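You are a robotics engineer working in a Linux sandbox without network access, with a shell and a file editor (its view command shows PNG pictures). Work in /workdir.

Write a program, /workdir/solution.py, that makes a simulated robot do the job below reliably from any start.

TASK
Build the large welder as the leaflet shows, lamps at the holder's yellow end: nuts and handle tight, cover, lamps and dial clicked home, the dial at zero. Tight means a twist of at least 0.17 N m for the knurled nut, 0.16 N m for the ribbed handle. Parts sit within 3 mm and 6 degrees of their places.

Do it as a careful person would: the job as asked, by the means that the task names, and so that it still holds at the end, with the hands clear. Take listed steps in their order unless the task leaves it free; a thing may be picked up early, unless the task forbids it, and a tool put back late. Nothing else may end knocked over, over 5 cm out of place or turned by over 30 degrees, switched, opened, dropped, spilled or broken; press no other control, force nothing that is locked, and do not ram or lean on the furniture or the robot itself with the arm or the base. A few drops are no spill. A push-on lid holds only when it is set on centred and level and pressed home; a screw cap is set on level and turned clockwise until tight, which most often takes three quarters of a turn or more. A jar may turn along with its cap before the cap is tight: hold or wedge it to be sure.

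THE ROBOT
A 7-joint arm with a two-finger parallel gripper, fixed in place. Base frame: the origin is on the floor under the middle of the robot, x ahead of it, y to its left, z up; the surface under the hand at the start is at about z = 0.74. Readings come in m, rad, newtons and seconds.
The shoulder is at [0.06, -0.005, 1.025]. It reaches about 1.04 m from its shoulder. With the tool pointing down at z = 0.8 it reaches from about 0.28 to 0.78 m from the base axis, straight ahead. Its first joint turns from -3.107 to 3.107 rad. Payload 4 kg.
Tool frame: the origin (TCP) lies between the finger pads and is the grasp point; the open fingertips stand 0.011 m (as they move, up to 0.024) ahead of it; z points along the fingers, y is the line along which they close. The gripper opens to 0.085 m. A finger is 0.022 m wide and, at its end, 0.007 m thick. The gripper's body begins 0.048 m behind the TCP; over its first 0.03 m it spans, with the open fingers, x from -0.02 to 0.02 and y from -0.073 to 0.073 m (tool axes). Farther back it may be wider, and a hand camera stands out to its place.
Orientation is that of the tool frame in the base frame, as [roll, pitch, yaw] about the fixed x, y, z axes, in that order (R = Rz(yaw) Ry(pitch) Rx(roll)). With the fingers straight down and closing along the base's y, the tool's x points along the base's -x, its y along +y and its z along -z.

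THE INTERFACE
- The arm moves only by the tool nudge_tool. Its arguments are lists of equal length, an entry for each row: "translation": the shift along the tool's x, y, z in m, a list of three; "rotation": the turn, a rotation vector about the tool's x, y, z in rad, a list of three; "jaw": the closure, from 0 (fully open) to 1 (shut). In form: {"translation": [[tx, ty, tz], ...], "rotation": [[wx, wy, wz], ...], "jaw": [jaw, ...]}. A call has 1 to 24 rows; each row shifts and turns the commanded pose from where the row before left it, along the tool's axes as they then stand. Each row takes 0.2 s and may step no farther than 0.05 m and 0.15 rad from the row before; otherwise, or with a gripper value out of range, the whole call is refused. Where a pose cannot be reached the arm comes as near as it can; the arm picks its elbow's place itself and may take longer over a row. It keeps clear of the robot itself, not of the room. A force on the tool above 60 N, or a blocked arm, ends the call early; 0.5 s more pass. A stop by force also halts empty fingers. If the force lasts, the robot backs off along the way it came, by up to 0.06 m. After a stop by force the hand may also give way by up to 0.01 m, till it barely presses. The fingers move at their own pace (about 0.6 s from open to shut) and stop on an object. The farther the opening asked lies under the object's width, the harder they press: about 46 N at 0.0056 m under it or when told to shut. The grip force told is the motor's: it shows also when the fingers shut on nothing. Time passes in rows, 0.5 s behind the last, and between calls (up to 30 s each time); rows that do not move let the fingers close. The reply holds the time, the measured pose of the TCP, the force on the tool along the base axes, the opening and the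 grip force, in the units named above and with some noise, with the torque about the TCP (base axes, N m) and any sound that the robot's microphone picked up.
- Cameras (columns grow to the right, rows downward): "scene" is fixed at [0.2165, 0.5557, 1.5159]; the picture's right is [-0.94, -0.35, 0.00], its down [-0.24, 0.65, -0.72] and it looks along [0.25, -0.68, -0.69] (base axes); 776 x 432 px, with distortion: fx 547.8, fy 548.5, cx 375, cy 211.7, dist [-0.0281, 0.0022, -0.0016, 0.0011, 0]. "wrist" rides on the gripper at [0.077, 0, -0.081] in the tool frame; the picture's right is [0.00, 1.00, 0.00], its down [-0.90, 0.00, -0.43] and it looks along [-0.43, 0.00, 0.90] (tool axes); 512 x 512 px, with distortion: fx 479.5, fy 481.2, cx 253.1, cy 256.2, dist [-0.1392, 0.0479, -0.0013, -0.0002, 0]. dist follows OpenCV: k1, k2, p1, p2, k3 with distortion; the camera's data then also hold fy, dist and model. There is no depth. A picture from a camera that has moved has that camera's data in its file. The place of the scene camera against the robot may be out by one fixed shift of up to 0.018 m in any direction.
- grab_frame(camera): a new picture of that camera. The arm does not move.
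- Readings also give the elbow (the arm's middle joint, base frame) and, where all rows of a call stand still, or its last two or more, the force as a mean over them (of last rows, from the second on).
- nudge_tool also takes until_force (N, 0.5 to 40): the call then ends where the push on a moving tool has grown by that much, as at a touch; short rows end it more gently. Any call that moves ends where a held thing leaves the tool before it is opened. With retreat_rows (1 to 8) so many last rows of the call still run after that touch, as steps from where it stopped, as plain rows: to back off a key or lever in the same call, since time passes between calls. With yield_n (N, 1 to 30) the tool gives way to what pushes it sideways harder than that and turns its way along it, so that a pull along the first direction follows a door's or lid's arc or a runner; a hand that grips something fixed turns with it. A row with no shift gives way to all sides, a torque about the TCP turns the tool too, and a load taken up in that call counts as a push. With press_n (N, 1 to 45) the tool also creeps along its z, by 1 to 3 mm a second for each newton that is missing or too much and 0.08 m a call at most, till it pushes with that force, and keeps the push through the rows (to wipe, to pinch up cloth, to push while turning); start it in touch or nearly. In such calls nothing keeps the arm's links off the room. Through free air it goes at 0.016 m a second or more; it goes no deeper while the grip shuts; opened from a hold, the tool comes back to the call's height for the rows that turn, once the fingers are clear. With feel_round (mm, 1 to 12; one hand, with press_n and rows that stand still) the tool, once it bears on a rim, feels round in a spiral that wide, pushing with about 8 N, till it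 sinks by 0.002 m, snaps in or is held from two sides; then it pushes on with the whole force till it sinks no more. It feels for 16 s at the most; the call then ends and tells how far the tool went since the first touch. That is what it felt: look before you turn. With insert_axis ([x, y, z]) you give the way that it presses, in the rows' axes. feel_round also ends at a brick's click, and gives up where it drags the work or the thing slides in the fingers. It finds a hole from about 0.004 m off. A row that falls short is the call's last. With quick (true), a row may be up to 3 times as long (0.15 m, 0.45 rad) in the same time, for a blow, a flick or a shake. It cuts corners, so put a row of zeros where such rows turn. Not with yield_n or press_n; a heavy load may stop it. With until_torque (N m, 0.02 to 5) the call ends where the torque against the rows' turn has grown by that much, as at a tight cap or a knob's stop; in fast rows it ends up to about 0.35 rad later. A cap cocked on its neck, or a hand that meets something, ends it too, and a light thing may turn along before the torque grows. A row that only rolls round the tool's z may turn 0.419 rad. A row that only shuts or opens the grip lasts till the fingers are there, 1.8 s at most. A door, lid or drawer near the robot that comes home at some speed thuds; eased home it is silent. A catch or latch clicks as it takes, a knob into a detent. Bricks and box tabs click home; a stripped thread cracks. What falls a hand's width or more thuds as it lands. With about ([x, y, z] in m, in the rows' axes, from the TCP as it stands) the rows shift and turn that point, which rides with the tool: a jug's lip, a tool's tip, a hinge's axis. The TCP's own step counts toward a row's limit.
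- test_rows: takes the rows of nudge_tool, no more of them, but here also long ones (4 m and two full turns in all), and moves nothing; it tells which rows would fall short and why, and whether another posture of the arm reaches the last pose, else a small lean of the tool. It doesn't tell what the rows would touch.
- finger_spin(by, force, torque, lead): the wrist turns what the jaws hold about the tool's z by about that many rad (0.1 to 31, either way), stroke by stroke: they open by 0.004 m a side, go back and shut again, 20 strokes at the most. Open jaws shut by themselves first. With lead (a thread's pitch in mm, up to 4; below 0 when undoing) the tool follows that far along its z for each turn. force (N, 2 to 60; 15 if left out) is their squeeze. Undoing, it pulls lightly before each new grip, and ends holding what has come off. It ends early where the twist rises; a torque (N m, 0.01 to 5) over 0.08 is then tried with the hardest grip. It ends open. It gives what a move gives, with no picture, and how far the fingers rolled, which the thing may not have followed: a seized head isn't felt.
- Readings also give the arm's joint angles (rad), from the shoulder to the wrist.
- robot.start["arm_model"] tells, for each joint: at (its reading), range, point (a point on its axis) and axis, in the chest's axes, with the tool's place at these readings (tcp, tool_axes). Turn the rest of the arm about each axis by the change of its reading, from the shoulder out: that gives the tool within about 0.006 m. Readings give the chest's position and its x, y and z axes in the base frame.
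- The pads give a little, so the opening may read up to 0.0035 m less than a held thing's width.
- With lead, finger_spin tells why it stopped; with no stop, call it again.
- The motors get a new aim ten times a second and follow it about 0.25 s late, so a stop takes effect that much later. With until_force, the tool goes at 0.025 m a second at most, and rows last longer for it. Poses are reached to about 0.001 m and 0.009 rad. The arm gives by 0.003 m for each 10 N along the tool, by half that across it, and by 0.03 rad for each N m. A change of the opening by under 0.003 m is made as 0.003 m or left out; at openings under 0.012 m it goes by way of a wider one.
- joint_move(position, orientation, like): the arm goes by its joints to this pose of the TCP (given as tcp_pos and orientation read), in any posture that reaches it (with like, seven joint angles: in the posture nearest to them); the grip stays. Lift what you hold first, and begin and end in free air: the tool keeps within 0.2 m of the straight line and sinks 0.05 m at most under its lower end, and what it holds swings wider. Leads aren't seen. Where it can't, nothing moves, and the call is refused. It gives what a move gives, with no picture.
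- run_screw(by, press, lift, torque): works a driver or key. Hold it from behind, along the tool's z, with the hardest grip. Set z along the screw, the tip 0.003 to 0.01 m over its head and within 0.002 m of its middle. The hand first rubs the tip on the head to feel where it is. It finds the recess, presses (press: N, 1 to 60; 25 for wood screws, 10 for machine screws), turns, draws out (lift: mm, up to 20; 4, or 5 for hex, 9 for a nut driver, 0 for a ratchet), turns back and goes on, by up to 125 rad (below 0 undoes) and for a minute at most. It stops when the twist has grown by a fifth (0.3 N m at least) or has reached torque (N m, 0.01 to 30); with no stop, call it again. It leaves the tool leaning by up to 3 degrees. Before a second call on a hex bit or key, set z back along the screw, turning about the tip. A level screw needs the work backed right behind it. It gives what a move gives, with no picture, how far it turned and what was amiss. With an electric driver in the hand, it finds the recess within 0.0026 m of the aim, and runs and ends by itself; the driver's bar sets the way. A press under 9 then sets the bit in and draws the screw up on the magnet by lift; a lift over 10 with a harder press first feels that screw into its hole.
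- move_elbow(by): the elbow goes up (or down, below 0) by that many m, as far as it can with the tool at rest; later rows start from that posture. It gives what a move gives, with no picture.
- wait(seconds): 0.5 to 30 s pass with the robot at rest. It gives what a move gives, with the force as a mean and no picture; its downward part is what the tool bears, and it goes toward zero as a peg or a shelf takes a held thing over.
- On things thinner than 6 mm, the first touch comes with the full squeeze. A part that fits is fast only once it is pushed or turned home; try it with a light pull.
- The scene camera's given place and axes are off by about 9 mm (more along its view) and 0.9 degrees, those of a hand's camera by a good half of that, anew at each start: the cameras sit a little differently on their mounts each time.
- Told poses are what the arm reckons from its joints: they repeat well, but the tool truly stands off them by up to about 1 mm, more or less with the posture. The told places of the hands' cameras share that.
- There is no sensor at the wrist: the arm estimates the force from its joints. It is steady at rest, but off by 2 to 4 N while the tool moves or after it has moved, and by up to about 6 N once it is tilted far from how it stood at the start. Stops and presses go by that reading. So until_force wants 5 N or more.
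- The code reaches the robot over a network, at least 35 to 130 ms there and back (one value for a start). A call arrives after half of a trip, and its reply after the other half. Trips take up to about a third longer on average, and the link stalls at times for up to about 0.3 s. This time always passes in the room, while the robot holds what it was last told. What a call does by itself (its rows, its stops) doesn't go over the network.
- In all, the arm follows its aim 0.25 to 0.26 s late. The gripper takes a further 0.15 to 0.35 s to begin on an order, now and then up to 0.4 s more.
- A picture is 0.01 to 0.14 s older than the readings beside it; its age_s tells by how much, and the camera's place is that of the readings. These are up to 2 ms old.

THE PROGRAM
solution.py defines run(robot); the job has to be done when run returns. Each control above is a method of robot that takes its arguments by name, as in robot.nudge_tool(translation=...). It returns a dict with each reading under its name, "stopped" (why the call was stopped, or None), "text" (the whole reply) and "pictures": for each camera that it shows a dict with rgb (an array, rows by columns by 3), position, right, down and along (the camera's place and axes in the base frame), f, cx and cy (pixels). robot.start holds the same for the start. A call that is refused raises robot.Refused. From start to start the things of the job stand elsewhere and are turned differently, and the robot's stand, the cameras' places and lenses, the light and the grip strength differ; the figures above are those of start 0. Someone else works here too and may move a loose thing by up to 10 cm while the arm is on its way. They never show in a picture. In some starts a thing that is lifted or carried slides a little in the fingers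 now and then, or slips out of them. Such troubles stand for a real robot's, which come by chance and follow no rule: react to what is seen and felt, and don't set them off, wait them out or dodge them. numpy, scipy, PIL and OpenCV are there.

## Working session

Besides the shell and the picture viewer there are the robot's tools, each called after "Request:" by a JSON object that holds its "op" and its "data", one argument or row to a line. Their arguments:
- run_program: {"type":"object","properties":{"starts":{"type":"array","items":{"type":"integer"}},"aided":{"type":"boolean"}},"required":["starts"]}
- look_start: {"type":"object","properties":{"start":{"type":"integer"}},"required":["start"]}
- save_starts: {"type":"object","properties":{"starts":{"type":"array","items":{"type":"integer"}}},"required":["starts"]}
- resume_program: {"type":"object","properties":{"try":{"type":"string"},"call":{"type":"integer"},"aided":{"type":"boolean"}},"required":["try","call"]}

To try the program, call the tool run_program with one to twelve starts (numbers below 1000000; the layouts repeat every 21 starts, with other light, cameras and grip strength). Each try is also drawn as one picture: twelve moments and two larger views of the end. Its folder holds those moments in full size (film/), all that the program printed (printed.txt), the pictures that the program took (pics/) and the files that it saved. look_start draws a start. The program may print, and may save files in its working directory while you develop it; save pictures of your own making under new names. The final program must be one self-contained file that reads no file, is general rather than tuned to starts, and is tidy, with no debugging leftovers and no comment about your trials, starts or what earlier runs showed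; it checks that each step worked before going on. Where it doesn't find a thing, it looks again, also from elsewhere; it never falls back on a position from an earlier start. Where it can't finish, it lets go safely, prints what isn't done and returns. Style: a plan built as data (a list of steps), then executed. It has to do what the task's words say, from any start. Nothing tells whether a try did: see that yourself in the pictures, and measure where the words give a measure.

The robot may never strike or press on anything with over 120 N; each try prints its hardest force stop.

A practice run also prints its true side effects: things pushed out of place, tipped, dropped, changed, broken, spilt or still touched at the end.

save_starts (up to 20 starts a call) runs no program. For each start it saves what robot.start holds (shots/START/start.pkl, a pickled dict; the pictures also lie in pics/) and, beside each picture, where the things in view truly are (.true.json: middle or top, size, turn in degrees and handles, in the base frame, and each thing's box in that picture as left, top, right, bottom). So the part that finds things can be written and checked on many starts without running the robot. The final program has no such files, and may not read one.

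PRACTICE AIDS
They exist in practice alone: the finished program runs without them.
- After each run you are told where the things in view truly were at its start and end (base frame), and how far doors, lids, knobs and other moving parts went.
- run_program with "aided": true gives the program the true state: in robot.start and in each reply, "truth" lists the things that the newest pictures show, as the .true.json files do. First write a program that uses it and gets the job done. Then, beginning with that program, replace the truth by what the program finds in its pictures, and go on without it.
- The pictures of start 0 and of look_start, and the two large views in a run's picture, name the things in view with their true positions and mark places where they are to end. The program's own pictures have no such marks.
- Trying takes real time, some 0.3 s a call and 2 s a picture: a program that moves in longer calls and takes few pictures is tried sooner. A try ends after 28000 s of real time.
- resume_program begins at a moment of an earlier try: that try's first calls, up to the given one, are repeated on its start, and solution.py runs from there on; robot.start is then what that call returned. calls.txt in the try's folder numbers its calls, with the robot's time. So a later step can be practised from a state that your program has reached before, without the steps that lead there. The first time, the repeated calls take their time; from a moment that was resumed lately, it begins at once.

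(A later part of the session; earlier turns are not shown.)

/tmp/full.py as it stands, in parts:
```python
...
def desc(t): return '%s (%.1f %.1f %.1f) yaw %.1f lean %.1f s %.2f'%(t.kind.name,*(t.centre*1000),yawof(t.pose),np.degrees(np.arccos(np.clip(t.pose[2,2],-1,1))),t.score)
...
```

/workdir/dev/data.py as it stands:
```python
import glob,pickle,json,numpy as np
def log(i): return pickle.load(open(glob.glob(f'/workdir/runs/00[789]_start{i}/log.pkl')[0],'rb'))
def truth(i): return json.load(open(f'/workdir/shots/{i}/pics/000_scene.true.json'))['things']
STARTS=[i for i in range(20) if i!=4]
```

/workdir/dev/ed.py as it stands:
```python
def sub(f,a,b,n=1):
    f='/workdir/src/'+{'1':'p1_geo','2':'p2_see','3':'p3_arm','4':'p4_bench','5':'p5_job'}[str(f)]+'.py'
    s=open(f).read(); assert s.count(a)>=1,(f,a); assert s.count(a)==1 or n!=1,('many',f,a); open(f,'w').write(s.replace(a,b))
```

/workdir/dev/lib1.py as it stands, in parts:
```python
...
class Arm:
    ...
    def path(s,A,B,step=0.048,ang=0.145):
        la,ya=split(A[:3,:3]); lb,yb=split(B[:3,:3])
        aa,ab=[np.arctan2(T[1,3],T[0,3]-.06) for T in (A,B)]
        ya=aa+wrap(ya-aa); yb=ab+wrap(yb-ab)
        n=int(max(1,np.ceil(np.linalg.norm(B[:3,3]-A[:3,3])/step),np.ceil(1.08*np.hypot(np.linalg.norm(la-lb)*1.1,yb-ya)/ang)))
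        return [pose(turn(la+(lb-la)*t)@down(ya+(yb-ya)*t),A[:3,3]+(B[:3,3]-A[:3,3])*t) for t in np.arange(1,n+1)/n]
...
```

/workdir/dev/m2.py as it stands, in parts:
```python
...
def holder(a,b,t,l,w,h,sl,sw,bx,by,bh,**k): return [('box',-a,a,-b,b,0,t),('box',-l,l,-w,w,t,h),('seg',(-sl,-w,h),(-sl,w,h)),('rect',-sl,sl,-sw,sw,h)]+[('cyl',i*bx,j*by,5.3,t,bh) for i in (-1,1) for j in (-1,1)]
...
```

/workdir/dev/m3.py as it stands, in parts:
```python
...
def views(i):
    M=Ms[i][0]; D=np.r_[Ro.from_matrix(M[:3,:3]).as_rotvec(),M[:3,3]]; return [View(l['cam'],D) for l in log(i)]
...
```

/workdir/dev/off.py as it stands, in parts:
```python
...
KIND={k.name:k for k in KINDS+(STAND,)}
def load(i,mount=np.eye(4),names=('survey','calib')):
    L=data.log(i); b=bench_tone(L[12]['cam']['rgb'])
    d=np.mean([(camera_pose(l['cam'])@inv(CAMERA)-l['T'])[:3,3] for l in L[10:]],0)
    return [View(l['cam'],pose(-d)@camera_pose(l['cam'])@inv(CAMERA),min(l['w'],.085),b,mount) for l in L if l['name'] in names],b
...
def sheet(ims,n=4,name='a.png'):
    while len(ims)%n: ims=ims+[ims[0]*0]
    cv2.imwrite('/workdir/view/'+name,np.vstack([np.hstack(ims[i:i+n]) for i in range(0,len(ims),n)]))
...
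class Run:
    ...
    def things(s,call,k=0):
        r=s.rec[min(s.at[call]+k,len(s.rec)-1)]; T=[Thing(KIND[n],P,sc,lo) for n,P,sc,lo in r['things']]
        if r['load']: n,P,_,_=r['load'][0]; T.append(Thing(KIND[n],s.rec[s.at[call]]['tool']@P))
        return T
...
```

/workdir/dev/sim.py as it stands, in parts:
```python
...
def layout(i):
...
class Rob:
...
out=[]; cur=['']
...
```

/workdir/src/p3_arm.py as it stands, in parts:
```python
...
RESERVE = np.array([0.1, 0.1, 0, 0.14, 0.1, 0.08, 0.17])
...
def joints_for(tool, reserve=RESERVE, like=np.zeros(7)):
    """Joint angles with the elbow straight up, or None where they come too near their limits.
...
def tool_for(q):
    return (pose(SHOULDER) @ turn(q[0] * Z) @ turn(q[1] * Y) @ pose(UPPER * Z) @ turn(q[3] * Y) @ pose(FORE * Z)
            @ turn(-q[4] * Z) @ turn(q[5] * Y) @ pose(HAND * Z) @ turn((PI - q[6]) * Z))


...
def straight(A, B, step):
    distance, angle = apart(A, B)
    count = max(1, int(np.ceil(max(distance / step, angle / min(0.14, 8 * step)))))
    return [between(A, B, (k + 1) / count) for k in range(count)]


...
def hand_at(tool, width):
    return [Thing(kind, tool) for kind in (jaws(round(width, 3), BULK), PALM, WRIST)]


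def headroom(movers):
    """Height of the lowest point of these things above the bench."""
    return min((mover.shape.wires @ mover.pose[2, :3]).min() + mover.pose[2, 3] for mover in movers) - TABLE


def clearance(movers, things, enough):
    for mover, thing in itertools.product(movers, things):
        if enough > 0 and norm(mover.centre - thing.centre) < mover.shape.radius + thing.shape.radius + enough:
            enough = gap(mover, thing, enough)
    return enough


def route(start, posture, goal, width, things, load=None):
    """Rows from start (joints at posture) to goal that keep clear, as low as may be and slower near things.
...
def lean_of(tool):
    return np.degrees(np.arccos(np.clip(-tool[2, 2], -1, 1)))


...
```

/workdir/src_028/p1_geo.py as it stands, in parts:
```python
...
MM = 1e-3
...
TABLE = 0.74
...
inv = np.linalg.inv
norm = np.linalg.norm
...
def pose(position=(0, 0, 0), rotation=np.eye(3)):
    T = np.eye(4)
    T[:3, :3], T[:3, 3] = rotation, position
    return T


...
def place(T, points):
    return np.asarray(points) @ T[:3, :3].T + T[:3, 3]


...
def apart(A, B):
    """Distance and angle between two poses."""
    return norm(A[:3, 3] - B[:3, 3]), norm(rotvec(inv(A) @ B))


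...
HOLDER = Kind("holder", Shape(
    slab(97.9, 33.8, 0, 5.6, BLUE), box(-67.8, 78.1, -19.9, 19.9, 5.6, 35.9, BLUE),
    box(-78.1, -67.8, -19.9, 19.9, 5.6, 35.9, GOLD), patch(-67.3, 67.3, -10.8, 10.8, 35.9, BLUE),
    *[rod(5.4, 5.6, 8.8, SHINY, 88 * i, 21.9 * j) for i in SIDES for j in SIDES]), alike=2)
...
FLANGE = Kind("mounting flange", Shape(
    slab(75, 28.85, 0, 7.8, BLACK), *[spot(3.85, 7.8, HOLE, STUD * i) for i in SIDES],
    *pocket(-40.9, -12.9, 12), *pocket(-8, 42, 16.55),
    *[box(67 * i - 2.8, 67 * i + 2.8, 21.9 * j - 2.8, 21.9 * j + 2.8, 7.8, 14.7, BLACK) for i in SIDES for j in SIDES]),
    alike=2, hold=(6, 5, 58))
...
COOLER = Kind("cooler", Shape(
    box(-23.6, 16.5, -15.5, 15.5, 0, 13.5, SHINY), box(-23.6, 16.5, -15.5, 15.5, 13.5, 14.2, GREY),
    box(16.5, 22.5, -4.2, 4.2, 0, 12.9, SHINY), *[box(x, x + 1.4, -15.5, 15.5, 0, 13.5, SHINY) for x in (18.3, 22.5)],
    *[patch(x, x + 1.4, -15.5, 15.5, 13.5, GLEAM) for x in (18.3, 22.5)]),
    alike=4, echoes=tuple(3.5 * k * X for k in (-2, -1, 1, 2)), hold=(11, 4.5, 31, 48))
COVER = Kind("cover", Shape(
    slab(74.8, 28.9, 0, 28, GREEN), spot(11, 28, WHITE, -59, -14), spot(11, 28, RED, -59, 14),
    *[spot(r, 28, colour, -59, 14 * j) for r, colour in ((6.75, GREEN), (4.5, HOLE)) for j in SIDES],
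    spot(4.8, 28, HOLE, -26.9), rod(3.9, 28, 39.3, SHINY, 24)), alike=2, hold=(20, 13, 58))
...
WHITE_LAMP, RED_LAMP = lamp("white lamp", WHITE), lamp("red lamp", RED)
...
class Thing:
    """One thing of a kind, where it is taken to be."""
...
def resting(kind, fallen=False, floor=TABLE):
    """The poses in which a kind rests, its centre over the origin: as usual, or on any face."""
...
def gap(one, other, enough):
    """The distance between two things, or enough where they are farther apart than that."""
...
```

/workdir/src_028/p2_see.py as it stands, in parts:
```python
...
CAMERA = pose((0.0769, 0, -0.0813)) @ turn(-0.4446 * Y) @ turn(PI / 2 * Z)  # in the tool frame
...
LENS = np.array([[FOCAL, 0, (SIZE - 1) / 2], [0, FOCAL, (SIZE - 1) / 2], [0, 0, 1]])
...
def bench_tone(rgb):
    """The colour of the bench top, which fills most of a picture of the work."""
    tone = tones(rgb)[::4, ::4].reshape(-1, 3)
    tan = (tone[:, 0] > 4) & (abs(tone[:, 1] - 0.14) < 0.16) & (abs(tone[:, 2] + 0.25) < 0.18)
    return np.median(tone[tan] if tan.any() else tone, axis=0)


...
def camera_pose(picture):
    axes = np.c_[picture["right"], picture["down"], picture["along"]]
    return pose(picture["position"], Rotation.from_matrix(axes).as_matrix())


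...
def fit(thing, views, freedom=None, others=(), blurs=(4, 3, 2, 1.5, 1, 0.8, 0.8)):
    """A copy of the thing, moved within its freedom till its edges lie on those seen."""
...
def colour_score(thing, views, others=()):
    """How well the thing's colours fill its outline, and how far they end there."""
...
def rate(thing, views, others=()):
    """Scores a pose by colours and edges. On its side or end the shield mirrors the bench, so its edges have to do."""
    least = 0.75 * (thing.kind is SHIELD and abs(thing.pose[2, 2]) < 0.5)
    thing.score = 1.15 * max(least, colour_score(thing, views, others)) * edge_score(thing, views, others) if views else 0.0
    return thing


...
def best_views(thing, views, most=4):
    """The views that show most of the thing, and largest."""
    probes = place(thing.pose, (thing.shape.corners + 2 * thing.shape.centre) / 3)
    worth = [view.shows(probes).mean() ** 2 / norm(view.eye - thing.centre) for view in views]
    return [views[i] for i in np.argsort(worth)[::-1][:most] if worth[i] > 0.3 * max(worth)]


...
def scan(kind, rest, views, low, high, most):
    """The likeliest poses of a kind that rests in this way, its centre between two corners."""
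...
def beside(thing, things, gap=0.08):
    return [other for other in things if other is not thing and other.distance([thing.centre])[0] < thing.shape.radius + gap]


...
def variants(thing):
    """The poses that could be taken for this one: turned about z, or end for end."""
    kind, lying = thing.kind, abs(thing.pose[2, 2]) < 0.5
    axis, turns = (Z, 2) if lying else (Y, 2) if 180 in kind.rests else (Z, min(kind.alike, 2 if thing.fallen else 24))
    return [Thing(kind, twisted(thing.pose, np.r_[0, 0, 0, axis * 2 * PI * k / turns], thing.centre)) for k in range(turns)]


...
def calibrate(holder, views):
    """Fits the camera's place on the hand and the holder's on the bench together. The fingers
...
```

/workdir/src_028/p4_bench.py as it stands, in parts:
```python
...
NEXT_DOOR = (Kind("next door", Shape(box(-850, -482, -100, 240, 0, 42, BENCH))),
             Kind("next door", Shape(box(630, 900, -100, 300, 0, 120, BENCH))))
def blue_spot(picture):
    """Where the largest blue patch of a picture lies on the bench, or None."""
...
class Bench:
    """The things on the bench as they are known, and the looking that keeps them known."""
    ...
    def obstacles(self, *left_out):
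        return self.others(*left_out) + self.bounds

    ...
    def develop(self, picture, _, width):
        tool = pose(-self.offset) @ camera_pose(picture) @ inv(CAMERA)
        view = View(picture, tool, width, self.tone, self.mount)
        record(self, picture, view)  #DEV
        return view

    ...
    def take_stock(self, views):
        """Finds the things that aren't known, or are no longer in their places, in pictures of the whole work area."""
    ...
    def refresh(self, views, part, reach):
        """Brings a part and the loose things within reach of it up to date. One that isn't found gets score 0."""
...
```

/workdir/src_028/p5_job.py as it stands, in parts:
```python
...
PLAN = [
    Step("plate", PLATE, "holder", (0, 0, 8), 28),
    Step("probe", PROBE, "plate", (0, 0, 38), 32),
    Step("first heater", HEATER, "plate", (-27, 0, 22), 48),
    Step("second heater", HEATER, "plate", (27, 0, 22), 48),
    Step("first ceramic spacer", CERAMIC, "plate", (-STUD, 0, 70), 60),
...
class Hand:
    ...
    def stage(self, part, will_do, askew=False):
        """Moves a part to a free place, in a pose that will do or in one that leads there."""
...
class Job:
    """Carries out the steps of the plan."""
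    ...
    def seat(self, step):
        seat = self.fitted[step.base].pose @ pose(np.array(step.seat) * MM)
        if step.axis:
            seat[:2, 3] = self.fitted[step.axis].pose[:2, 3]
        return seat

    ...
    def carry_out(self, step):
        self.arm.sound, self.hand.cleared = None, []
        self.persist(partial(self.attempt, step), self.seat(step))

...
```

```bash
cd /workdir; sed -n 60,312p src/p1_geo.py; sed -n 338,361p src/p1_geo.py
```

```text
    return np.arctan2(vector[1], vector[0])


def outward(angle):
    return np.array([np.cos(angle), np.sin(angle), 0.0])


def spread(low, high, step):
    """Middles of the equal pieces, none longer than step, that fill an interval."""
    count = max(1, int(np.ceil((high - low) / step)))
    return low + (np.arange(count) + 0.5) * (high - low) / count


def grid(*axes):
    return np.stack(np.meshgrid(*axes, indexing="ij"), -1).reshape(-1, len(axes))


# ---------------------------------------------------------------- shapes

(BENCH, BLUE, GOLD, GREEN, RED, BLACK, WHITE, GREY, WOOD, SHINY, HOLE, PAPER, GLEAM, STEEL) = COLOURS = range(14)


def box(x0, x1, y0, y1, z0, z1, colour):
    return x0, x1, y0, y1, z0, z1, False, colour


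def slab(x, y, z0, z1, colour):
    return box(-x, x, -y, y, z0, z1, colour)


def rod(radius, z0, z1, colour, x=0.0, y=0.0):
    return x - radius, x + radius, y - radius, y + radius, z0, z1, True, colour


def spot(radius, z, colour=HOLE, x=0.0, y=0.0):
    """A hole or a round mark in a top face."""
    return rod(radius, z - 0.5, z, colour, x, y)


def patch(x0, x1, y0, y1, z, colour=HOLE):
    """A slot or a straight mark in a top face."""
    return box(x0, x1, y0, y1, z - 0.5, z, colour)


def pocket(x0, x1, y):
    """The walls round a pocket of the flange."""
    w, z = 1.5, (7.8, 11.5, BLACK)
    return (box(x0 - w, x0, -y - w, y + w, *z), box(x1, x1 + w, -y - w, y + w, *z),
            box(x0 - w, x1 + w, y, y + w, *z), box(x0 - w, x1 + w, -y - w, -y, *z))


class Shape:
    """Boxes and upright rods, given in mm. Where faces coincide, the later solid shows."""

    def __init__(self, *solids):
        table = np.array(solids, float)
        self.low, self.high = table[:, 0:6:2] * MM, table[:, 1:6:2] * MM
        self.middle, self.half = (self.high + self.low) / 2, (self.high - self.low) / 2
        self.round, self.colour = table[:, 6] > 0, table[:, 7].astype(int)
        self.corners = grid(*zip(self.low.min(0), self.high.max(0)))
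        self.centre = self.corners.mean(0)
        self.radius = norm(self.corners[0] - self.centre)
        self.spacing = np.clip(self.radius / 20, 1.0 * MM, 8 * MM)

    @cached_property
    def rims(self):
        """Points on the edges that don't depend on the point of view, with their tangents."""
        return [np.vstack(column) for column in zip(*self._rims())]

    def _rims(self):
        for middle, half, is_round in zip(self.middle, self.half, self.round):
            if is_round:
                angles = spread(0, 2 * PI, min(0.5, self.spacing / half[0]))
                ring = np.c_[np.cos(angles), np.sin(angles), 0 * angles]
                for side in (-1, 1):
                    yield middle + (ring + side * Z) * half, np.cross(Z, ring)
                continue
            for axis in np.flatnonzero(half > 1.2 * MM):
                steps = [[-h, h] for h in half]
                steps[axis] = spread(0.8 * MM - half[axis], half[axis] - 0.8 * MM, self.spacing)
                points = middle + grid(*steps)
                yield points, np.tile(np.eye(3)[axis], (len(points), 1))

    @cached_property
    def wires(self):
        """Points that cage the shape, close enough together for finding collisions."""
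        points = [np.zeros((0, 3))]
        for middle, half, is_round in zip(self.middle, self.half, self.round):
            lines = [np.linspace(-h, h, 2 + int(h / max(2 * MM, self.radius / 40))) for h in half]
            if is_round:
                ring = np.array([outward(a) for a in spread(0, 2 * PI, 0.53)]) * half
                points += [middle + ring + z * Z for z in lines[2]]
                continue
            for axis in range(3):
                points.append(middle + grid(*(lines[k] if k == axis else (-half[k], half[k]) for k in range(3))))
        return np.vstack(points)

    def edges(self, eye):
        """Points on the edges and outlines as seen from eye, with their tangents."""
        points, tangents = [self.rims[0]], [self.rims[1]]
        for index in np.flatnonzero(self.round & (self.half[:, 2] > 1.2 * MM)):
            middle, (radius, _, reach) = self.middle[index], self.half[index]
            sight = (eye - middle)[:2]
            if norm(sight) > 1.5 * radius:
                heights = spread(0.8 * MM - reach, reach - 0.8 * MM, self.spacing)
                for side in (-1, 1):
                    angle = heading(sight) + side * np.arccos(radius / norm(sight))
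                    points.append(middle + radius * outward(angle) + np.outer(heights, Z))
                    tangents.append(np.tile(Z, (len(heights), 1)))
        return np.vstack(points), np.vstack(tangents)

    def cast(self, origin, rays, shrink=0.0):
        """How far each ray goes to the first solid (inf where it misses), and which that is."""
        half = np.maximum(self.half - shrink, 1e-6)
        start = ((origin[..., None, :] - self.middle) / half).T.astype(np.float32)
        start = start.reshape(3, len(half), -1)
        way = (rays[:, None, :] / half).T.astype(np.float32) + np.float32(1e-9)
        centre, width = -start / way, abs(1 / way)
        if self.round.any():
            (sx, sy), (wx, wy) = start[:2, self.round], way[:2, self.round]
            square = wx * wx + wy * wy
            centre[:2, self.round] = -(sx * wx + sy * wy) / square
            width[:2, self.round] = np.sqrt(np.maximum(square - (sx * wy - sy * wx) ** 2, 0)) / square
        enter, leave = (centre - width).max(0), (centre + width).min(0)
        enter = np.where((enter < leave) & (leave > 0), enter, np.inf)
        enter *= 1 - 2e-5 * np.arange(len(half), dtype=np.float32)[:, None]
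        return enter.min(0), enter.argmin(0)

    def distance(self, points):
        """Distance of points from the shape (below zero inside)."""
        offset = abs(points[:, None, :] - self.middle)
        offset[:, self.round, 0] = norm(offset[:, self.round, :2], axis=2)
        offset[:, self.round, 1] = 0
        offset -= self.half
        return (norm(np.maximum(offset, 0), axis=2) + np.minimum(offset.max(2), 0)).min(1)


SIDES = (-1, 1)
STUD = 56.0


@dataclass(eq=False)
class Kind:
    """A kind of thing. Its frame has the origin under its middle, z up as it is fitted and
    x away from the holder's yellow end."""
    name: str
    shape: Shape
    count: int = 1
    same: int = 1       # turns about z in which it is the same; 0 for a round thing
    alike: int = 1      # turns about z in which it looks much the same
    rests: tuple = (0,)  # leans about y, in degrees, in which it stands or lies unless it has fallen
    ends: int = 1       # 2 where it looks the same upside down
    echoes: tuple = ()  # shifts (mm) by which a fit may be out and still look fair
    hold: tuple = ()    # mm: height of the gripping point, how far the tips may pass it, widths across y and x


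def lamp(name, colour):
    return Kind(name, Shape(rod(4.15, 0, 9.1, BLACK), rod(7.8, 9.1, 11.9, SHINY), rod(7.6, 9.1, 22.7, colour),
                            rod(5, 22.7, 24, colour)), same=0, rests=(90, 0, 180), hold=(18, 6, 15.6))


def tube(name, radius, height, bore, colour, hold):
    return Kind(name, Shape(rod(radius, 0, height, colour), spot(bore, height, SHINY), rod(bore, 0, 0.5, SHINY)),
                count=2, same=0, ends=2, hold=(*hold, 2 * radius))


HOLDER = Kind("holder", Shape(
    slab(97.9, 33.8, 0, 5.6, BLUE), box(-67.8, 78.1, -19.9, 19.9, 5.6, 35.9, BLUE),
    box(-78.1, -67.8, -19.9, 19.9, 5.6, 35.9, GOLD), patch(-67.3, 67.3, -10.8, 10.8, 35.9, BLUE),
    *[rod(5.4, 5.6, 8.8, SHINY, 88 * i, 21.9 * j) for i in SIDES for j in SIDES]), alike=2)
LEAFLET = Kind("leaflet", Shape(box(0, 3, -210, 210, 0, 297, PAPER)), rests=(30,),
               echoes=tuple(5 * k * Y for k in range(-6, 7)))
STAND = Kind("leaflet's stand", Shape(box(3, 192, -213, 213, 0, 3, PAPER)))
RACK = Kind("rack", Shape(
    slab(114.8, 18, 0, 23.7, WOOD), *[spot(r, 23.7, HOLE, 48 * i - 96) for i, r in enumerate((6.7, 6.7, 4.7, 5.2, 5.2))]),
    alike=2)
PLATE = Kind("heating plate", Shape(
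    slab(65.9, 10.05, 0, 69.9, GREY), spot(4.35, 69.9), *[spot(6.4, 69.9, HOLE, 27 * i) for i in SIDES],
    *[rod(r, low, high, SHINY, STUD * i) for r, low, high in ((2.9, 69.9, 109.8), (2.9, 109.8, 128.5), (2, 128.5, 129.6))
      for i in SIDES]), same=2, echoes=tuple(4.5 * k * Y for k in (-2, -1, 1, 2)), hold=(64, 16, 20))
PROBE = Kind("temperature probe", Shape(
    rod(3.7, 0, 31.8, GOLD), rod(6, 31.8, 47, RED), rod(1.8, 47, 50.2, GOLD)), same=0, hold=(42, 8, 12.2))
HEATER = Kind("cartridge heater", Shape(
    rod(5.8, 0, 47.8, SHINY), rod(8.2, 47.8, 63.1, WHITE), rod(1.75, 63.1, 66.3, GOLD)),
    count=2, same=0, hold=(58, 8, 16.4))
CERAMIC = tube("ceramic spacer", 9, 23.4, 3.4, WHITE, hold=(18, 12))
SHIELD = Kind("heat shield", Shape(
    slab(69.9, 23.9, 13.6, 14.8, GREY), *[box(-69.9, 69.9, 23.3 * j - 0.6, 23.3 * j + 0.6, 0, 13.6, SHINY) for j in SIDES],
    patch(-35.8, 35.8, -4.8, 4.8, 14.8), *[spot(3.6, 14.8, HOLE, STUD * i) for i in SIDES]),
    same=2, hold=(11, 8, 48))
SPACER = tube("short spacer", 8.7, 13.8, 4.2, BLACK, hold=(10, 7))
FLANGE = Kind("mounting flange", Shape(
    slab(75, 28.85, 0, 7.8, BLACK), *[spot(3.85, 7.8, HOLE, STUD * i) for i in SIDES],
    *pocket(-40.9, -12.9, 12), *pocket(-8, 42, 16.55),
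    *[box(67 * i - 2.8, 67 * i + 2.8, 21.9 * j - 2.8, 21.9 * j + 2.8, 7.8, 14.7, BLACK) for i in SIDES for j in SIDES]),
    alike=2, hold=(6, 5, 58))
NUT = tube("knurled nut", 10.9, 12, 3.4, GOLD, hold=(9, 5.5))
THERMOSTAT = Kind("thermostat", Shape(
    slab(12.8, 11, 0, 15.4, BLACK), slab(14.4, 11.4, 15.4, 16.2, STEEL), rod(2.6, 16.2, 38, SHINY),
    rod(4.85, 16.2, 18.1, SHINY), patch(-11.5, 11.5, -9.7, -7.3, 16.2, STEEL),
    *[box(12.8, 16.4, 6.1 * j - 2.4, 6.1 * j + 2.4, 5.6, 6.6, GOLD) for j in SIDES]),
    alike=4, echoes=tuple(3 * side * axis for side in SIDES for axis in (X, Y)), hold=(14, 7, 23, 29.5))
COOLER = Kind("cooler", Shape(
    box(-23.6, 16.5, -15.5, 15.5, 0, 13.5, SHINY), box(-23.6, 16.5, -15.5, 15.5, 13.5, 14.2, GREY),
    box(16.5, 22.5, -4.2, 4.2, 0, 12.9, SHINY), *[box(x, x + 1.4, -15.5, 15.5, 0, 13.5, SHINY) for x in (18.3, 22.5)],
    *[patch(x, x + 1.4, -15.5, 15.5, 13.5, GLEAM) for x in (18.3, 22.5)]),
    alike=4, echoes=tuple(3.5 * k * X for k in (-2, -1, 1, 2)), hold=(11, 4.5, 31, 48))
COVER = Kind("cover", Shape(
    slab(74.8, 28.9, 0, 28, GREEN), spot(11, 28, WHITE, -59, -14), spot(11, 28, RED, -59, 14),
    *[spot(r, 28, colour, -59, 14 * j) for r, colour in ((6.75, GREEN), (4.5, HOLE)) for j in SIDES],
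    spot(4.8, 28, HOLE, -26.9), rod(3.9, 28, 39.3, SHINY, 24)), alike=2, hold=(20, 13, 58))
DIAL = Kind("dial", Shape(rod(12.8, 0, 14.9, BLACK), rod(12.05, 14.9, 16, BLACK), patch(-1.4, 1.4, -12.6, -0.7, 16.3, WHITE)),
            alike=24, hold=(12, 9, 25.6))
WHITE_LAMP, RED_LAMP = lamp("white lamp", WHITE), lamp("red lamp", RED)
HANDLE = Kind("handle", Shape(
    rod(16.8, 0, 90.6, GREEN), rod(15, 90.6, 93, GREEN), rod(3.9, 0, 0.5, GREEN),
    *[spot(16.8, 13.3 + 12 * k, GREEN) for k in range(6)]), same=0, rests=(90, 0, 180), hold=(56, 16, 33.8))

# The order of looking for things: a small one could be taken for a piece of a larger one.
GROUPS = ((LEAFLET, RACK), (COVER, PLATE, FLANGE, SHIELD, HANDLE), (COOLER, THERMOSTAT, HEATER, PROBE),
          (DIAL, NUT, SPACER, CERAMIC, RED_LAMP, WHITE_LAMP))


@dataclass(eq=False)
class Thing:
    """One thing of a kind, where it is taken to be."""
    kind: Kind
    pose: np.ndarray
    score: float = 0.0
    loose: bool = True

    @property
    def shape(self):
        return self.kind.shape

    @property
    def centre(self):
        return place(self.pose, self.shape.centre)

    @property
    def fallen(self):
        return all(abs(np.arccos(np.clip(self.pose[2, 2], -1, 1)) - np.radians(lean)) > 0.12 for lean in self.kind.rests)

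    def lies_at(self, T):
        error = inv(self.pose) @ T
        return norm(error[:3, 3]) < 0.02 and error[2, 2] > 0.99 and (self.kind.same == 0 or error[0, 0] > 0.99)

    def turn_over(self):
        self.pose = self.pose @ twisted(np.eye(4), np.r_[0, 0, 0, PI * X], self.shape.centre)

    def cast(self, origin, rays, shrink=0.0):
        return self.shape.cast(place(inv(self.pose), origin), rays @ self.pose[:3, :3], shrink)



def tip_ahead(width):
    """How far the fingertips stand ahead of the TCP at this opening."""
    return np.sqrt(0.05685 ** 2 - (width / 2 - 0.0053) ** 2) - 0.0323


# Boxes of a finger: x, y outward from its gripping face, z from its tip.
PADS = (-10.4, 11, 1.7, 6.85, -37, -2.9), (-10.4, 0, 0, 1.7, -37, -4.5), (-6, 6, 0, 1.7, -12, 0)
SHADE = (-12, 12, -0.7, 8, -39, 0.7), (-9, 9, 7, 17, -40, -6), (-15, 15, 3, 60, -62, -36)
BULK = ((-11, 11, 0, 7, -38, -3), (-9.7, 9.7, 0, 7, -4, -1.2), (-7.5, 7.5, 0, 7, -2, 0),
        (-8, 8, 7, 15, -38, -6), (-14, 14, 3, 24, -50, -30), (-20, 20, 3, 38, -70, -44))
PALM = Kind("palm", Shape(slab(20, 73, -85, -48, BLACK), rod(46, -150, -78, BLACK),
                          box(35, 100, -47, 47, -140, -70, BLACK), box(-63, -40, -28, 28, -125, -88, BLACK)))
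WRIST = Kind("wrist", Shape(rod(48, -350, -150, WHITE)))


@lru_cache(200)
def jaws(width, boxes):
    """Both fingers in the tool frame."""
    tip, inner = tip_ahead(width) / MM, width / 2 / MM
    return Kind("fingers", Shape(*[
        box(x0, x1, *sorted((side * (inner + y0), side * (inner + y1))), tip + z0, tip + z1, BLACK)
        for x0, x1, y0, y1, z0, z1 in boxes for side in SIDES]))
```

```bash
cd /workdir/dev; export OMP_NUM_THREADS=1 OPENBLAS_NUM_THREADS=1
cat > t83.py <<'E'
import sim
from sim import *
def setup(th,upto):
    rb=Rob(); rb.pressing=False; job=rb.job=Job(rb); job.bench.things=th; job.bench.holder=th[0]; job.bench.bounds=[Thing(k,th[0].pose,loose=False) for k in NEXT_DOOR]; job.fitted['holder']=th[0]
    for st in PLAN[:upto]:
        p=[t for t in th if t.kind is st.kind and t.loose][0]; p.pose=job.seat(st); p.loose=False; job.fitted[st.name]=p
    return job
_w=Bench.way_to
def way(s,goal):
    rows=_w(s,goal)
    if s.load and rows:
        T=[Thing(s.load.kind,r@s.load.pose) for r in [s.arm.aim]+rows]; c=np.array([t.centre for t in T]); h=np.array([headroom([t]) for t in T]); v=norm(np.diff(c[:,:2],axis=0),axis=1)/.2
        q=np.array([joints_for(r,-.02,s.arm.joints) if joints_for(r,-.02,s.arm.joints) is not None else np.full(7,np.nan) for r in rows])
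        out.append('\n     rows %d len %.0f (direct %.0f) height mean %.0f max %.0f  v max %.2f dq %.2f'%(len(rows),1000*v.sum()*.2,1000*norm((c[-1]-c[0])[:2]),1000*h.mean(),1000*h.max(),v.max(),abs(np.diff(q,axis=0)).max() if len(q)>1 else 0))
    return rows
Bench.way_to=way
if __name__=='__main__':
  for i in map(int,sys.argv[1:]):
    th=layout(i); job=setup(th,18); out.clear(); cur[0]=''
    try: job.carry_out(PLAN[-1])
    except Trouble as e: out.append('FAIL %s'%e)
    print(i,''.join(o for o in out if o!=':stage(hand)'),flush=True)
E
cat > fin.py <<'E'
# rebuilds the calibration of a final-build run from its pictures
import off as O
from off import *
O.record=lambda *a:None
class A: tool=np.eye(4)
class Fin:
    def __init__(s,name):
        s.d='/workdir/runs/'+name+'/pics/'; s.ns=sorted(int(os.path.basename(f)[:3]) for f in glob.glob(s.d+'*_wrist.png')); b=s.b=Bench(A()); f='/workdir/dev/cal_'+name+'.pkl'
        if not os.path.exists(f):
            shots=[s.shot(n,.085) for n in [n for n in s.ns if n>3][:22]]; b.tone=bench_tone(shots[-2][0]['rgb']); views=[b.develop(*x) for x in shots]
            mid=blue_spot(shots[-2][0]); g=scan(HOLDER,*resting(HOLDER),views[-4:],mid-.08,mid+.08,1)
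            h=max(variants(g[0]),key=lambda o:colour_score(o,views[-4:])); b.mount,h=calibrate(h,best_views(h,views,9))
            lift=(TABLE-h.pose[2,3])*Z; b.offset=-lift; h.pose=pose(lift)@h.pose; b.holder=h; b.things=[h]
            b.take_stock([b.develop(*x) for x in shots])
            pickle.dump((b.tone,b.mount,b.offset,[(t.kind.name,t.pose,t.score,t.loose) for t in b.things]),open(f,'wb'))
        b.tone,b.mount,b.offset,th=pickle.load(open(f,'rb')); b.things=[Thing(KIND[n],P,sc,lo) for n,P,sc,lo in th]; b.holder=b.things[0]
        b.bounds=[Thing(k,b.holder.pose,loose=False) for k in NEXT_DOOR]
    def shot(s,n,w=.07):
        p=json.load(open(s.d+'%03d_wrist.json'%n)); p['rgb']=cv2.imread(s.d+'%03d_wrist.png'%n)[:,:,::-1].copy(); return p,camera_pose(p)@inv(CAMERA),w
    def view(s,n,w=.07): return s.b.develop(*s.shot(n,w))
    def build(s,upto):
        s.fitted={'holder':s.b.holder}
        for st in PLAN[:upto]:
            p=[t for t in s.b.things if t.kind is st.kind and t.loose][0]; p.pose=s.fitted[st.base].pose@pose(np.array(st.seat)*MM); p.loose=False; s.fitted[st.name]=p
E
cat > t84.py <<'E'
from fin import *
O.log=lambda *a:None
r=Fin('028_start2117'); r.build(9); b=r.b; O.log=lambda *a:print(*a)
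b.things=[t for t in b.things if not(t.loose and t.kind in(COVER,COOLER,WHITE_LAMP))]
p=[t for t in b.things if t.kind is FLANGE][0]; p.pose=pose((.67,-.18,0))@resting(FLANGE)[0]; p.score=0
vs=[r.view(n) for n in (421,423)]; b.refresh(vs,p,.14); print(desc(p),headroom([p]),gap(p,b.holder,.1),desc(b.holder))
t=rate(fit(p,vs,np.diag([.003]*3+[.08]*3),beside(p,b.things),blurs=(4,3,3,2,2,1,1)),vs,beside(p,b.things)); print('free',desc(t),headroom([t]))
pickle.dump([(t.kind.name,t.pose,t.score,t.loose) for t in b.things],open('s2117.pkl','wb'))
# top-down mosaic of the right end of the bench, in the holder's frame
r=Fin('028_start2100'); H=r.b.holder.pose; print(desc(r.b.holder)); ims=[]
for n in [n for n in r.ns if 750<n<792]:
    v=r.view(n); c=place(inv(H),v.eye)
    if c[0]<.25: continue
    plane=H@np.array([[.001,0,.4],[0,-.001,.4],[0,0,0],[0,0,1]]); M=LENS@(inv(v.pose)@plane)[:3]
    im=cv2.warpPerspective(v.rgb[:,:,::-1].copy(),M,(500,800),flags=cv2.WARP_INVERSE_MAP|cv2.INTER_LINEAR)
    for x in range(0,500,100): cv2.line(im,(x,0),(x,799),(0,255,255)); cv2.putText(im,str(400+x),(x+2,12),0,.45,(0,255,255))
    for y in range(0,800,100): cv2.line(im,(0,y),(499,y),(0,255,255)); cv2.putText(im,str(400-y),(2,y+26),0,.45,(0,255,255))
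    ims.append(im); print(n,c*1000)
sheet([cv2.resize(i,None,fx=.8,fy=.8) for i in ims[:3]],3)
E
(python3 t84.py > t84.out 2>&1 &); python3 t83.py 0 1 2 7 9 12 14 18; sleep 25; cat t84.out
```

```text
0 
     rows 10 len 257 (direct 257) height mean 45 max 60  v max 0.18 dq 0.22
     rows 29 len 281 (direct 0) height mean 147 max 198  v max 0.14 dq 3.04
     rows 10 len 205 (direct 205) height mean 147 max 181  v max 0.23 dq 0.12
1 
     rows 23 len 299 (direct 271) height mean 80 max 160  v max 0.12 dq 0.09
     rows 10 len 202 (direct 200) height mean 148 max 183  v max 0.23 dq 0.13
2 
     rows 26 len 199 (direct 97) height mean 53 max 120  v max 0.09 dq 0.15
     rows 10 len 200 (direct 200) height mean 147 max 181  v max 0.23 dq 0.12
7 
     rows 10 len 211 (direct 210) height mean 46 max 60  v max 0.15 dq 0.09
     rows 28 len 222 (direct 0) height mean 87 max 160  v max 0.08 dq 2.79
     rows 10 len 202 (direct 200) height mean 148 max 183  v max 0.23 dq 0.13
9 
     rows 8 len 216 (direct 212) height mean 24 max 30  v max 0.17 dq 0.15
     rows 21 len 331 (direct 20) height mean 84 max 153  v max 0.21 dq 0.22
     rows 10 len 205 (direct 205) height mean 147 max 181  v max 0.23 dq 0.12
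12 
     rows 16 len 411 (direct 384) height mean 43 max 64  v max 0.24 dq 0.42
     rows 23 len 49 (direct 0) height mean 56 max 86  v max 0.02 dq 0.15
     rows 9 len 162 (direct 161) height mean 142 max 185  v max 0.23 dq 0.16
14 
     rows 22 len 357 (direct 322) height mean 76 max 160  v max 0.15 dq 0.10
     rows 10 len 200 (direct 200) height mean 147 max 181  v max 0.23 dq 0.12
18 
     rows 10 len 264 (direct 258) height mean 23 max 30  v max 0.19 dq 0.22
     rows 10 len 200 (direct 200) height mean 147 max 181  v max 0.23 dq 0.12
```

```bash
cd /workdir/dev; export OMP_NUM_THREADS=1 OPENBLAS_NUM_THREADS=1; cat t84.out
python3 - <<'E'
from ed import sub
sub(3,'''def spun(T, count):''','''def skim(start, posture, goal, width, things, load):
    """Rows that carry and turn a load gently, straight to the goal and no higher than it is at
    the ends, so that it can't fall far; None where that way isn't open."""
    def movers(tool):
        return hand_at(tool, width) + [Thing(load.kind, tool @ load.pose)]

    def middle(tool):
        return np.r_[place(tool, load.centre)[:2], headroom(movers(tool))]

    first = joints_for(start, 0, posture)
    last = None if first is None else joints_for(goal, 0, first)
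    if last is None:
        return None
    here, there = middle(start), middle(goal)
    shares = np.linspace(0, 1, 2 + int(max(norm(there - here) / 0.02, norm(last - first) / 0.1, apart(start, goal)[1] / 0.08)))
    for attitude in (partial(between, start, goal), lambda share: tool_for(first + share * (last - first))):
        rows, joints = [start], first
        for share in shares[1:]:
            tool, before = attitude(share), joints
            tool = pose(here + share * (there - here) - middle(tool)) @ tool
            joints = joints_for(tool, RESERVE / 2, before)
            if joints is None or max(abs(joints - before)) > 0.2 or clearance(movers(tool), things, 0.02) < 0.02:
                break
            rows += straight(rows[-1], tool, 0.03)
        else:
            return rows[1:]
    return None


def spun(T, count):''')
sub(4,'''        arm = self.arm
        return route(arm.aim, arm.joints, goal, max(arm.width, arm.opening), self.obstacles(), self.load)''','''        arm = self.arm
        journey = arm.aim, arm.joints, goal, max(arm.width, arm.opening), self.obstacles(), self.load
        return self.load and goal[2, 3] < TABLE + 0.12 and skim(*journey) or route(*journey)''')
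E
(python3 t83.py 1 3 5 7 9 11 13 15 17 19 > t83.out 2>&1 &); python3 t83.py 0 2 4 6 8 10 12 14 16 18 | grep -v "max 18[0-9]  v max 0.23"; sleep 3; grep -v "max 18[0-9]  v max 0.23" t83.out
```

```text
0 
     rows 20 len 257 (direct 257) height mean 25 max 30  v max 0.06 dq 0.11
     rows 29 len 281 (direct 0) height mean 147 max 198  v max 0.14 dq 3.04
2 
     rows 26 len 199 (direct 97) height mean 53 max 120  v max 0.09 dq 0.15
4 
     rows 21 len 213 (direct 213) height mean 25 max 29  v max 0.05 dq 0.09
6 
     rows 29 len 532 (direct 199) height mean 128 max 203  v max 0.25 dq 0.19
8 
     rows 24 len 169 (direct 168) height mean 50 max 90  v max 0.04 dq 0.15
10 
     rows 25 len 216 (direct 215) height mean 69 max 120  v max 0.06 dq 0.18
12 
     rows 16 len 411 (direct 384) height mean 43 max 64  v max 0.24 dq 0.42
     rows 23 len 49 (direct 0) height mean 56 max 86  v max 0.02 dq 0.15
14 
     rows 24 len 322 (direct 322) height mean 25 max 30  v max 0.07 dq 0.11
16 
     rows 13 len 254 (direct 254) height mean 25 max 30  v max 0.10 dq 0.06
     rows 32 len 0 (direct 0) height mean 25 max 30  v max 0.00 dq 0.13
18 
     rows 19 len 258 (direct 258) height mean 25 max 30  v max 0.07 dq 0.12
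1 
     rows 26 len 271 (direct 271) height mean 25 max 30  v max 0.05 dq 0.09
3 
     rows 37 len 257 (direct 257) height mean 25 max 30  v max 0.03 dq 0.07
5 
     rows 29 len 207 (direct 197) height mean 101 max 160  v max 0.07 dq 0.53
7 
     rows 13 len 210 (direct 210) height mean 25 max 30  v max 0.08 dq 0.06
     rows 28 len 222 (direct 0) height mean 87 max 160  v max 0.08 dq 2.79
9 
     rows 15 len 212 (direct 212) height mean 25 max 30  v max 0.07 dq 0.11
     rows 21 len 331 (direct 20) height mean 84 max 153  v max 0.21 dq 0.22
11 
     rows 21 len 228 (direct 101) height mean 81 max 153  v max 0.16 dq 0.22
13 
     rows 15 len 168 (direct 168) height mean 25 max 30  v max 0.06 dq 0.11
     rows 25 len 20 (direct 20) height mean 25 max 30  v max 0.00 dq 0.10
15 
     rows 13 len 210 (direct 210) height mean 25 max 30  v max 0.08 dq 0.10
     rows 28 len 531 (direct 0) height mean 112 max 203  v max 0.24 dq 0.19
17 
     rows 16 len 258 (direct 258) height mean 25 max 30  v max 0.08 dq 0.13
     rows 21 len 130 (direct 0) height mean 75 max 153  v max 0.12 dq 0.21
19 
     rows 25 len 271 (direct 246) height mean 54 max 120  v max 0.11 dq 0.15
```

View /workdir/view/a.png

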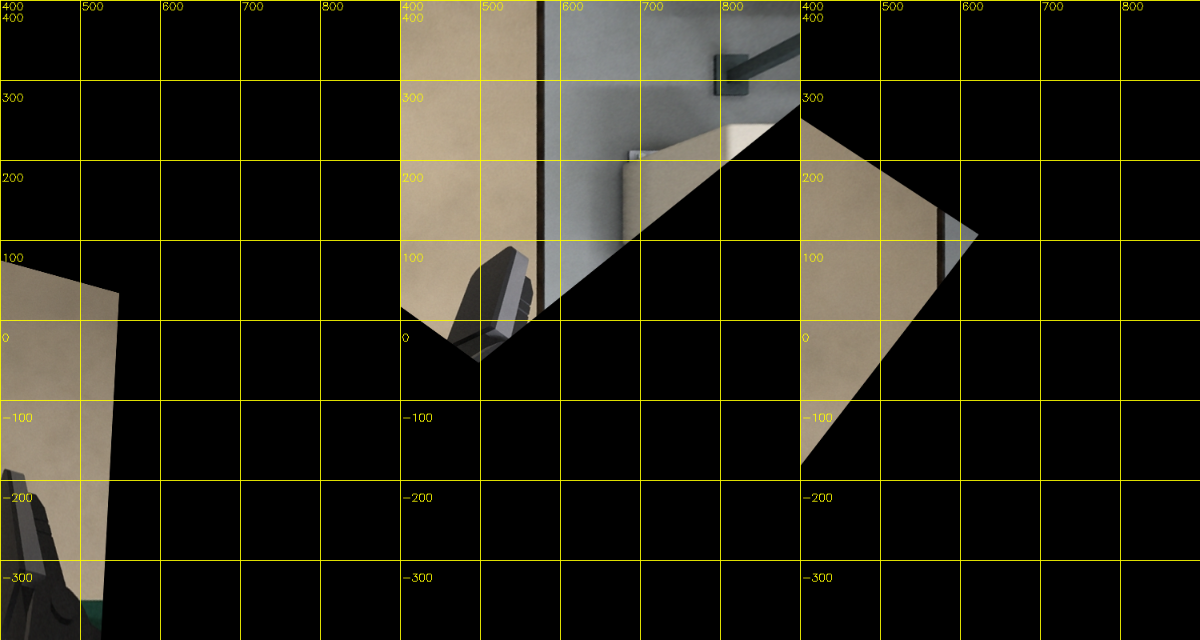

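```bash
cd /workdir/dev; export OMP_NUM_THREADS=1 OPENBLAS_NUM_THREADS=1; cat t84.out | cut -c1-170
cat > t85.py <<'E'
from t83 import *
_s=O.skim
def sk(start,posture,goal,width,things,load):
    r=_s(start,posture,goal,width,things,load)
    if r is None:
        f=joints_for(start,0,posture); l=joints_for(goal,0,f); s='\n  FAIL from %s to %s lean %.0f %.0f turn %.0f'%(f[[0,1,3,4,5,6]],l[[0,1,3,4,5,6]],lean_of(start),lean_of(goal),np.degrees(apart(start,goal)[1]))
        mv=lambda t:hand_at(t,width)+[Thing(load.kind,t@load.pose)]; mid=lambda t:np.r_[place(t,load.centre)[:2],headroom(mv(t))]; a,b=mid(start),mid(goal); s+=' head %.0f %.0f'%(1000*a[2],1000*b[2])
        for att in (partial(between,start,goal),lambda u:tool_for(f+u*(l-f))):
            q=f
            for u in np.linspace(0,1,30)[1:]:
                t=att(u); t=pose(a+u*(b-a)-mid(t))@t; n=joints_for(t,RESERVE/2,q)
                if n is None or max(abs(n-q))>.2 or clearance(mv(t),things,.02)<.02:
                    s+='\n      at %.2f %s %s'%(u,q[[0,1,3,4,5,6]],'none' if n is None else 'dq %.2f'%max(abs(n-q)) if max(abs(n-q))>.2 else 'clear'); break
                q=n
        out.append(s)
    return r
O.skim=sk; Bench.way_to=_w=__import__('t83')._w
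for i in map(int,sys.argv[1:]):
    th=layout(i); job=setup(th,18); out.clear(); cur[0]=''
    job.carry_out(PLAN[-1]); print(i,''.join(o for o in out if o!=':stage(hand)'),flush=True)
E
(python3 t85.py 5 7 9 11 15 17 > t85.out 2>&1 &); python3 t85.py 0 2 6 8 10 12 19; sleep 4; cat t85.out
```

```text
  seen mounting flange (669.1 -180.0 747.8) yaw -179.8 lean 0.0 s 0.11 [-0.9 0.0 0.4 | -0 -0 -3138] [7.83 7.57]
  SOUGHT mounting flange (667.4 -186.2 747.5) yaw -96.4 lean 179.8 s 0.93
mounting flange (667.4 -186.2 747.5) yaw -96.4 lean 179.8 s 0.93 0.0 0.0015176098048912175 holder (599.6 -189.2 757.9) yaw -90.0 lean 0.0 s 0.00
free mounting flange (667.4 -186.2 747.4) yaw -96.4 lean 179.5 s 0.00 -0.00030013922971250384
stock holder (600.1 -91.2 757.9) yaw -90.0 lean 0.0 s 0.00; rack (725.2 108.4 752.4) yaw -90.0 lean 0.0 s 0.91; leaflet (890.1 -157.1 869.4) yaw -0.7 lean 30.0 s 0.85; le
holder (600.1 -91.2 757.9) yaw -90.0 lean 0.0 s 0.00
751 [372.56  40.98 345.04]
753 [339.39  66.59 397.78]
773 [250.92 -10.63 396.58]
775 [376.   -59.61 396.75]
777 [ 432.49 -198.76  397.17]
779 [ 316.07 -139.35  396.7 ]
790 [340.18  66.09 397.1 ]
0 
  FAIL from [-0.34  1.14  0.88  0.39  1.49  0.76] to [-0.2   0.89  2.18 -0.88 -1.    0.06] lean 30 60 turn 120 head 30 20
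      at 0.55 [-0.41  0.69  1.77  0.73  0.44 -0.47] dq 0.21
      at 0.62 [-0.68  0.65  1.86 -0.83  0.27  1.18] dq 0.32
2 
  FAIL from [-0.99  0.97  1.53 -1.39  0.64 -0.99] to [-0.68  0.73  2.05  0.26 -0.44 -0.13] lean 45 45 turn 159 head 30 20
      at 0.66 [-0.79  0.75  1.78 -1.48  0.24  0.67] dq 0.21
      at 0.72 [-0.6   0.73  1.73  0.68  0.19 -1.47] dq 0.28
6 
  FAIL from [-0.55  1.18  0.81  0.64  1.02  1.15] to [-0.36  0.88  2.25 -0.7  -1.03  0.01] lean 33 60 turn 127 head 29 20
      at 0.45 [-0.59  0.83  1.57  0.98  0.37 -0.13] dq 0.21
      at 0.48 [-0.82  0.78  1.58 -0.61  0.31  1.58] dq 0.20
8 
  FAIL from [-0.94  1.07  1.26 -1.31  0.37 -1.47] to [-0.66  0.77  1.93 -0.74 -0.4   0.42] lean 45 45 turn 155 head 30 20
      at 0.66 [-0.79  0.83  1.56  0.28  0.16 -1.49] dq 0.23
      at 0.52 [-0.8   0.87  1.52  0.05  0.11 -1.65] dq 0.22
10 
  FAIL from [-0.56  1.04  1.32  1.36  0.45  1.32] to [-0.77  0.7   2.18  0.35 -0.54 -0.12] lean 45 45 turn 153 head 30 20
      at 0.66 [-0.68  0.75  1.75  0.35  0.07  0.76] dq 0.47
      at 0.62 [-0.76  0.76  1.69 -0.8   0.18  2.09] dq 0.22
12 
  FAIL from [-0.86  1.27  0.6  -0.43  0.83  1.31] to [-0.45  0.64  2.23  2.1   0.33 -2.65] lean 33 30 turn 71 head 29 21
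      at 0.52 [-0.73  0.83  1.67 -0.68  0.08  1.01] clear
      at 0.48 [-0.52  0.96  1.26  0.65  0.75 -0.53] clear
  FAIL from [-0.74  1.06  1.08 -0.15  1.51 -0.26] to [-1.14  1.09  1.36 -0.79  1.5   2.59] lean 30 60 turn 139 head 30 20
      at 0.28 [-0.81  0.87  1.39 -0.28  1.19  0.39] clear
      at 0.31 [-0.85  1.1   1.05 -0.33  1.58  0.5 ] clear
19 
  FAIL from [-0.96  1.28  0.74 -0.89  1.   -1.5 ] to [-0.61  0.7   2.2   0.11 -0.55 -0.04] lean 45 45 turn 150 head 30 20
      at 0.69 [-0.73  0.76  1.71 -1.01  0.25  0.31] dq 0.25
      at 0.66 [-0.6   0.75  1.67  0.32  0.19 -1.29] dq 0.22
5 
  FAIL from [-0.82  1.02  1.38 -1.81  0.14  1.95] to [-0.57  0.74  2.03  2.35  0.48  0.37] lean 45 45 turn 163 head 30 20
      at 0.31 [-0.79  0.92  1.5  -0.93  0.07  1.83] dq 0.21
      at 0.03 [-0.82  1.02  1.38 -1.81  0.14  1.95] dq 0.35
7 
  FAIL from [-0.95  0.84  1.95  0.68 -0.48 -0.31] to [-0.66  0.77  1.93  2.4   0.4   0.42] lean 45 45 turn 159 head 30 20
      at 0.38 [-0.87  0.76  1.84  0.96 -0.16  0.26] clear
      at 0.10 [-0.96  0.81  1.88  1.02 -0.37 -0.47] dq 3.02
9 
  FAIL from [-0.9   1.2   0.76 -0.51  1.49 -0.48] to [-0.33  0.88  2.15 -0.76 -0.97  0.08] lean 33 60 turn 91 head 29 20
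      at 0.59 [-0.62  0.69  1.73  0.12  0.3  -0.75] dq 0.22
      at 0.66 [-0.67  0.67  1.87 -0.57  0.07 -0.12] dq 2.46
11 
  FAIL from [-0.42  1.24  0.65  0.6   1.34  0.84] to [-0.92  0.88  2.22  0.4  -1.01 -0.02] lean 33 60 turn 101 head 29 20
      at 0.59 [-0.69  0.74  1.69  0.16  0.19  0.55] dq 0.21
      at 0.59 [-0.69  0.74  1.71  0.14  0.16  0.72] dq 0.36
15 
  FAIL from [-0.43  1.2   0.74  0.43  1.6   0.28] to [-0.36  0.88  2.25 -0.7  -1.04  0.01] lean 33 60 turn 98 head 29 20
      at 0.62 [-0.46  0.68  1.84  1.06  0.43 -1.09] dq 0.23
      at 0.62 [-0.77  0.65  1.83 -0.62  0.3   0.84] dq 0.24
17 
  FAIL from [-0.4   1.15  0.88  0.59  1.31  0.64] to [-0.81  0.89  2.11  0.32 -0.91 -0.05] lean 33 60 turn 98 head 29 20
      at 0.03 [-0.4   1.15  0.88  0.59  1.31  0.64] clear
      at 0.03 [-0.4   1.15  0.88  0.59  1.31  0.64] clear
```

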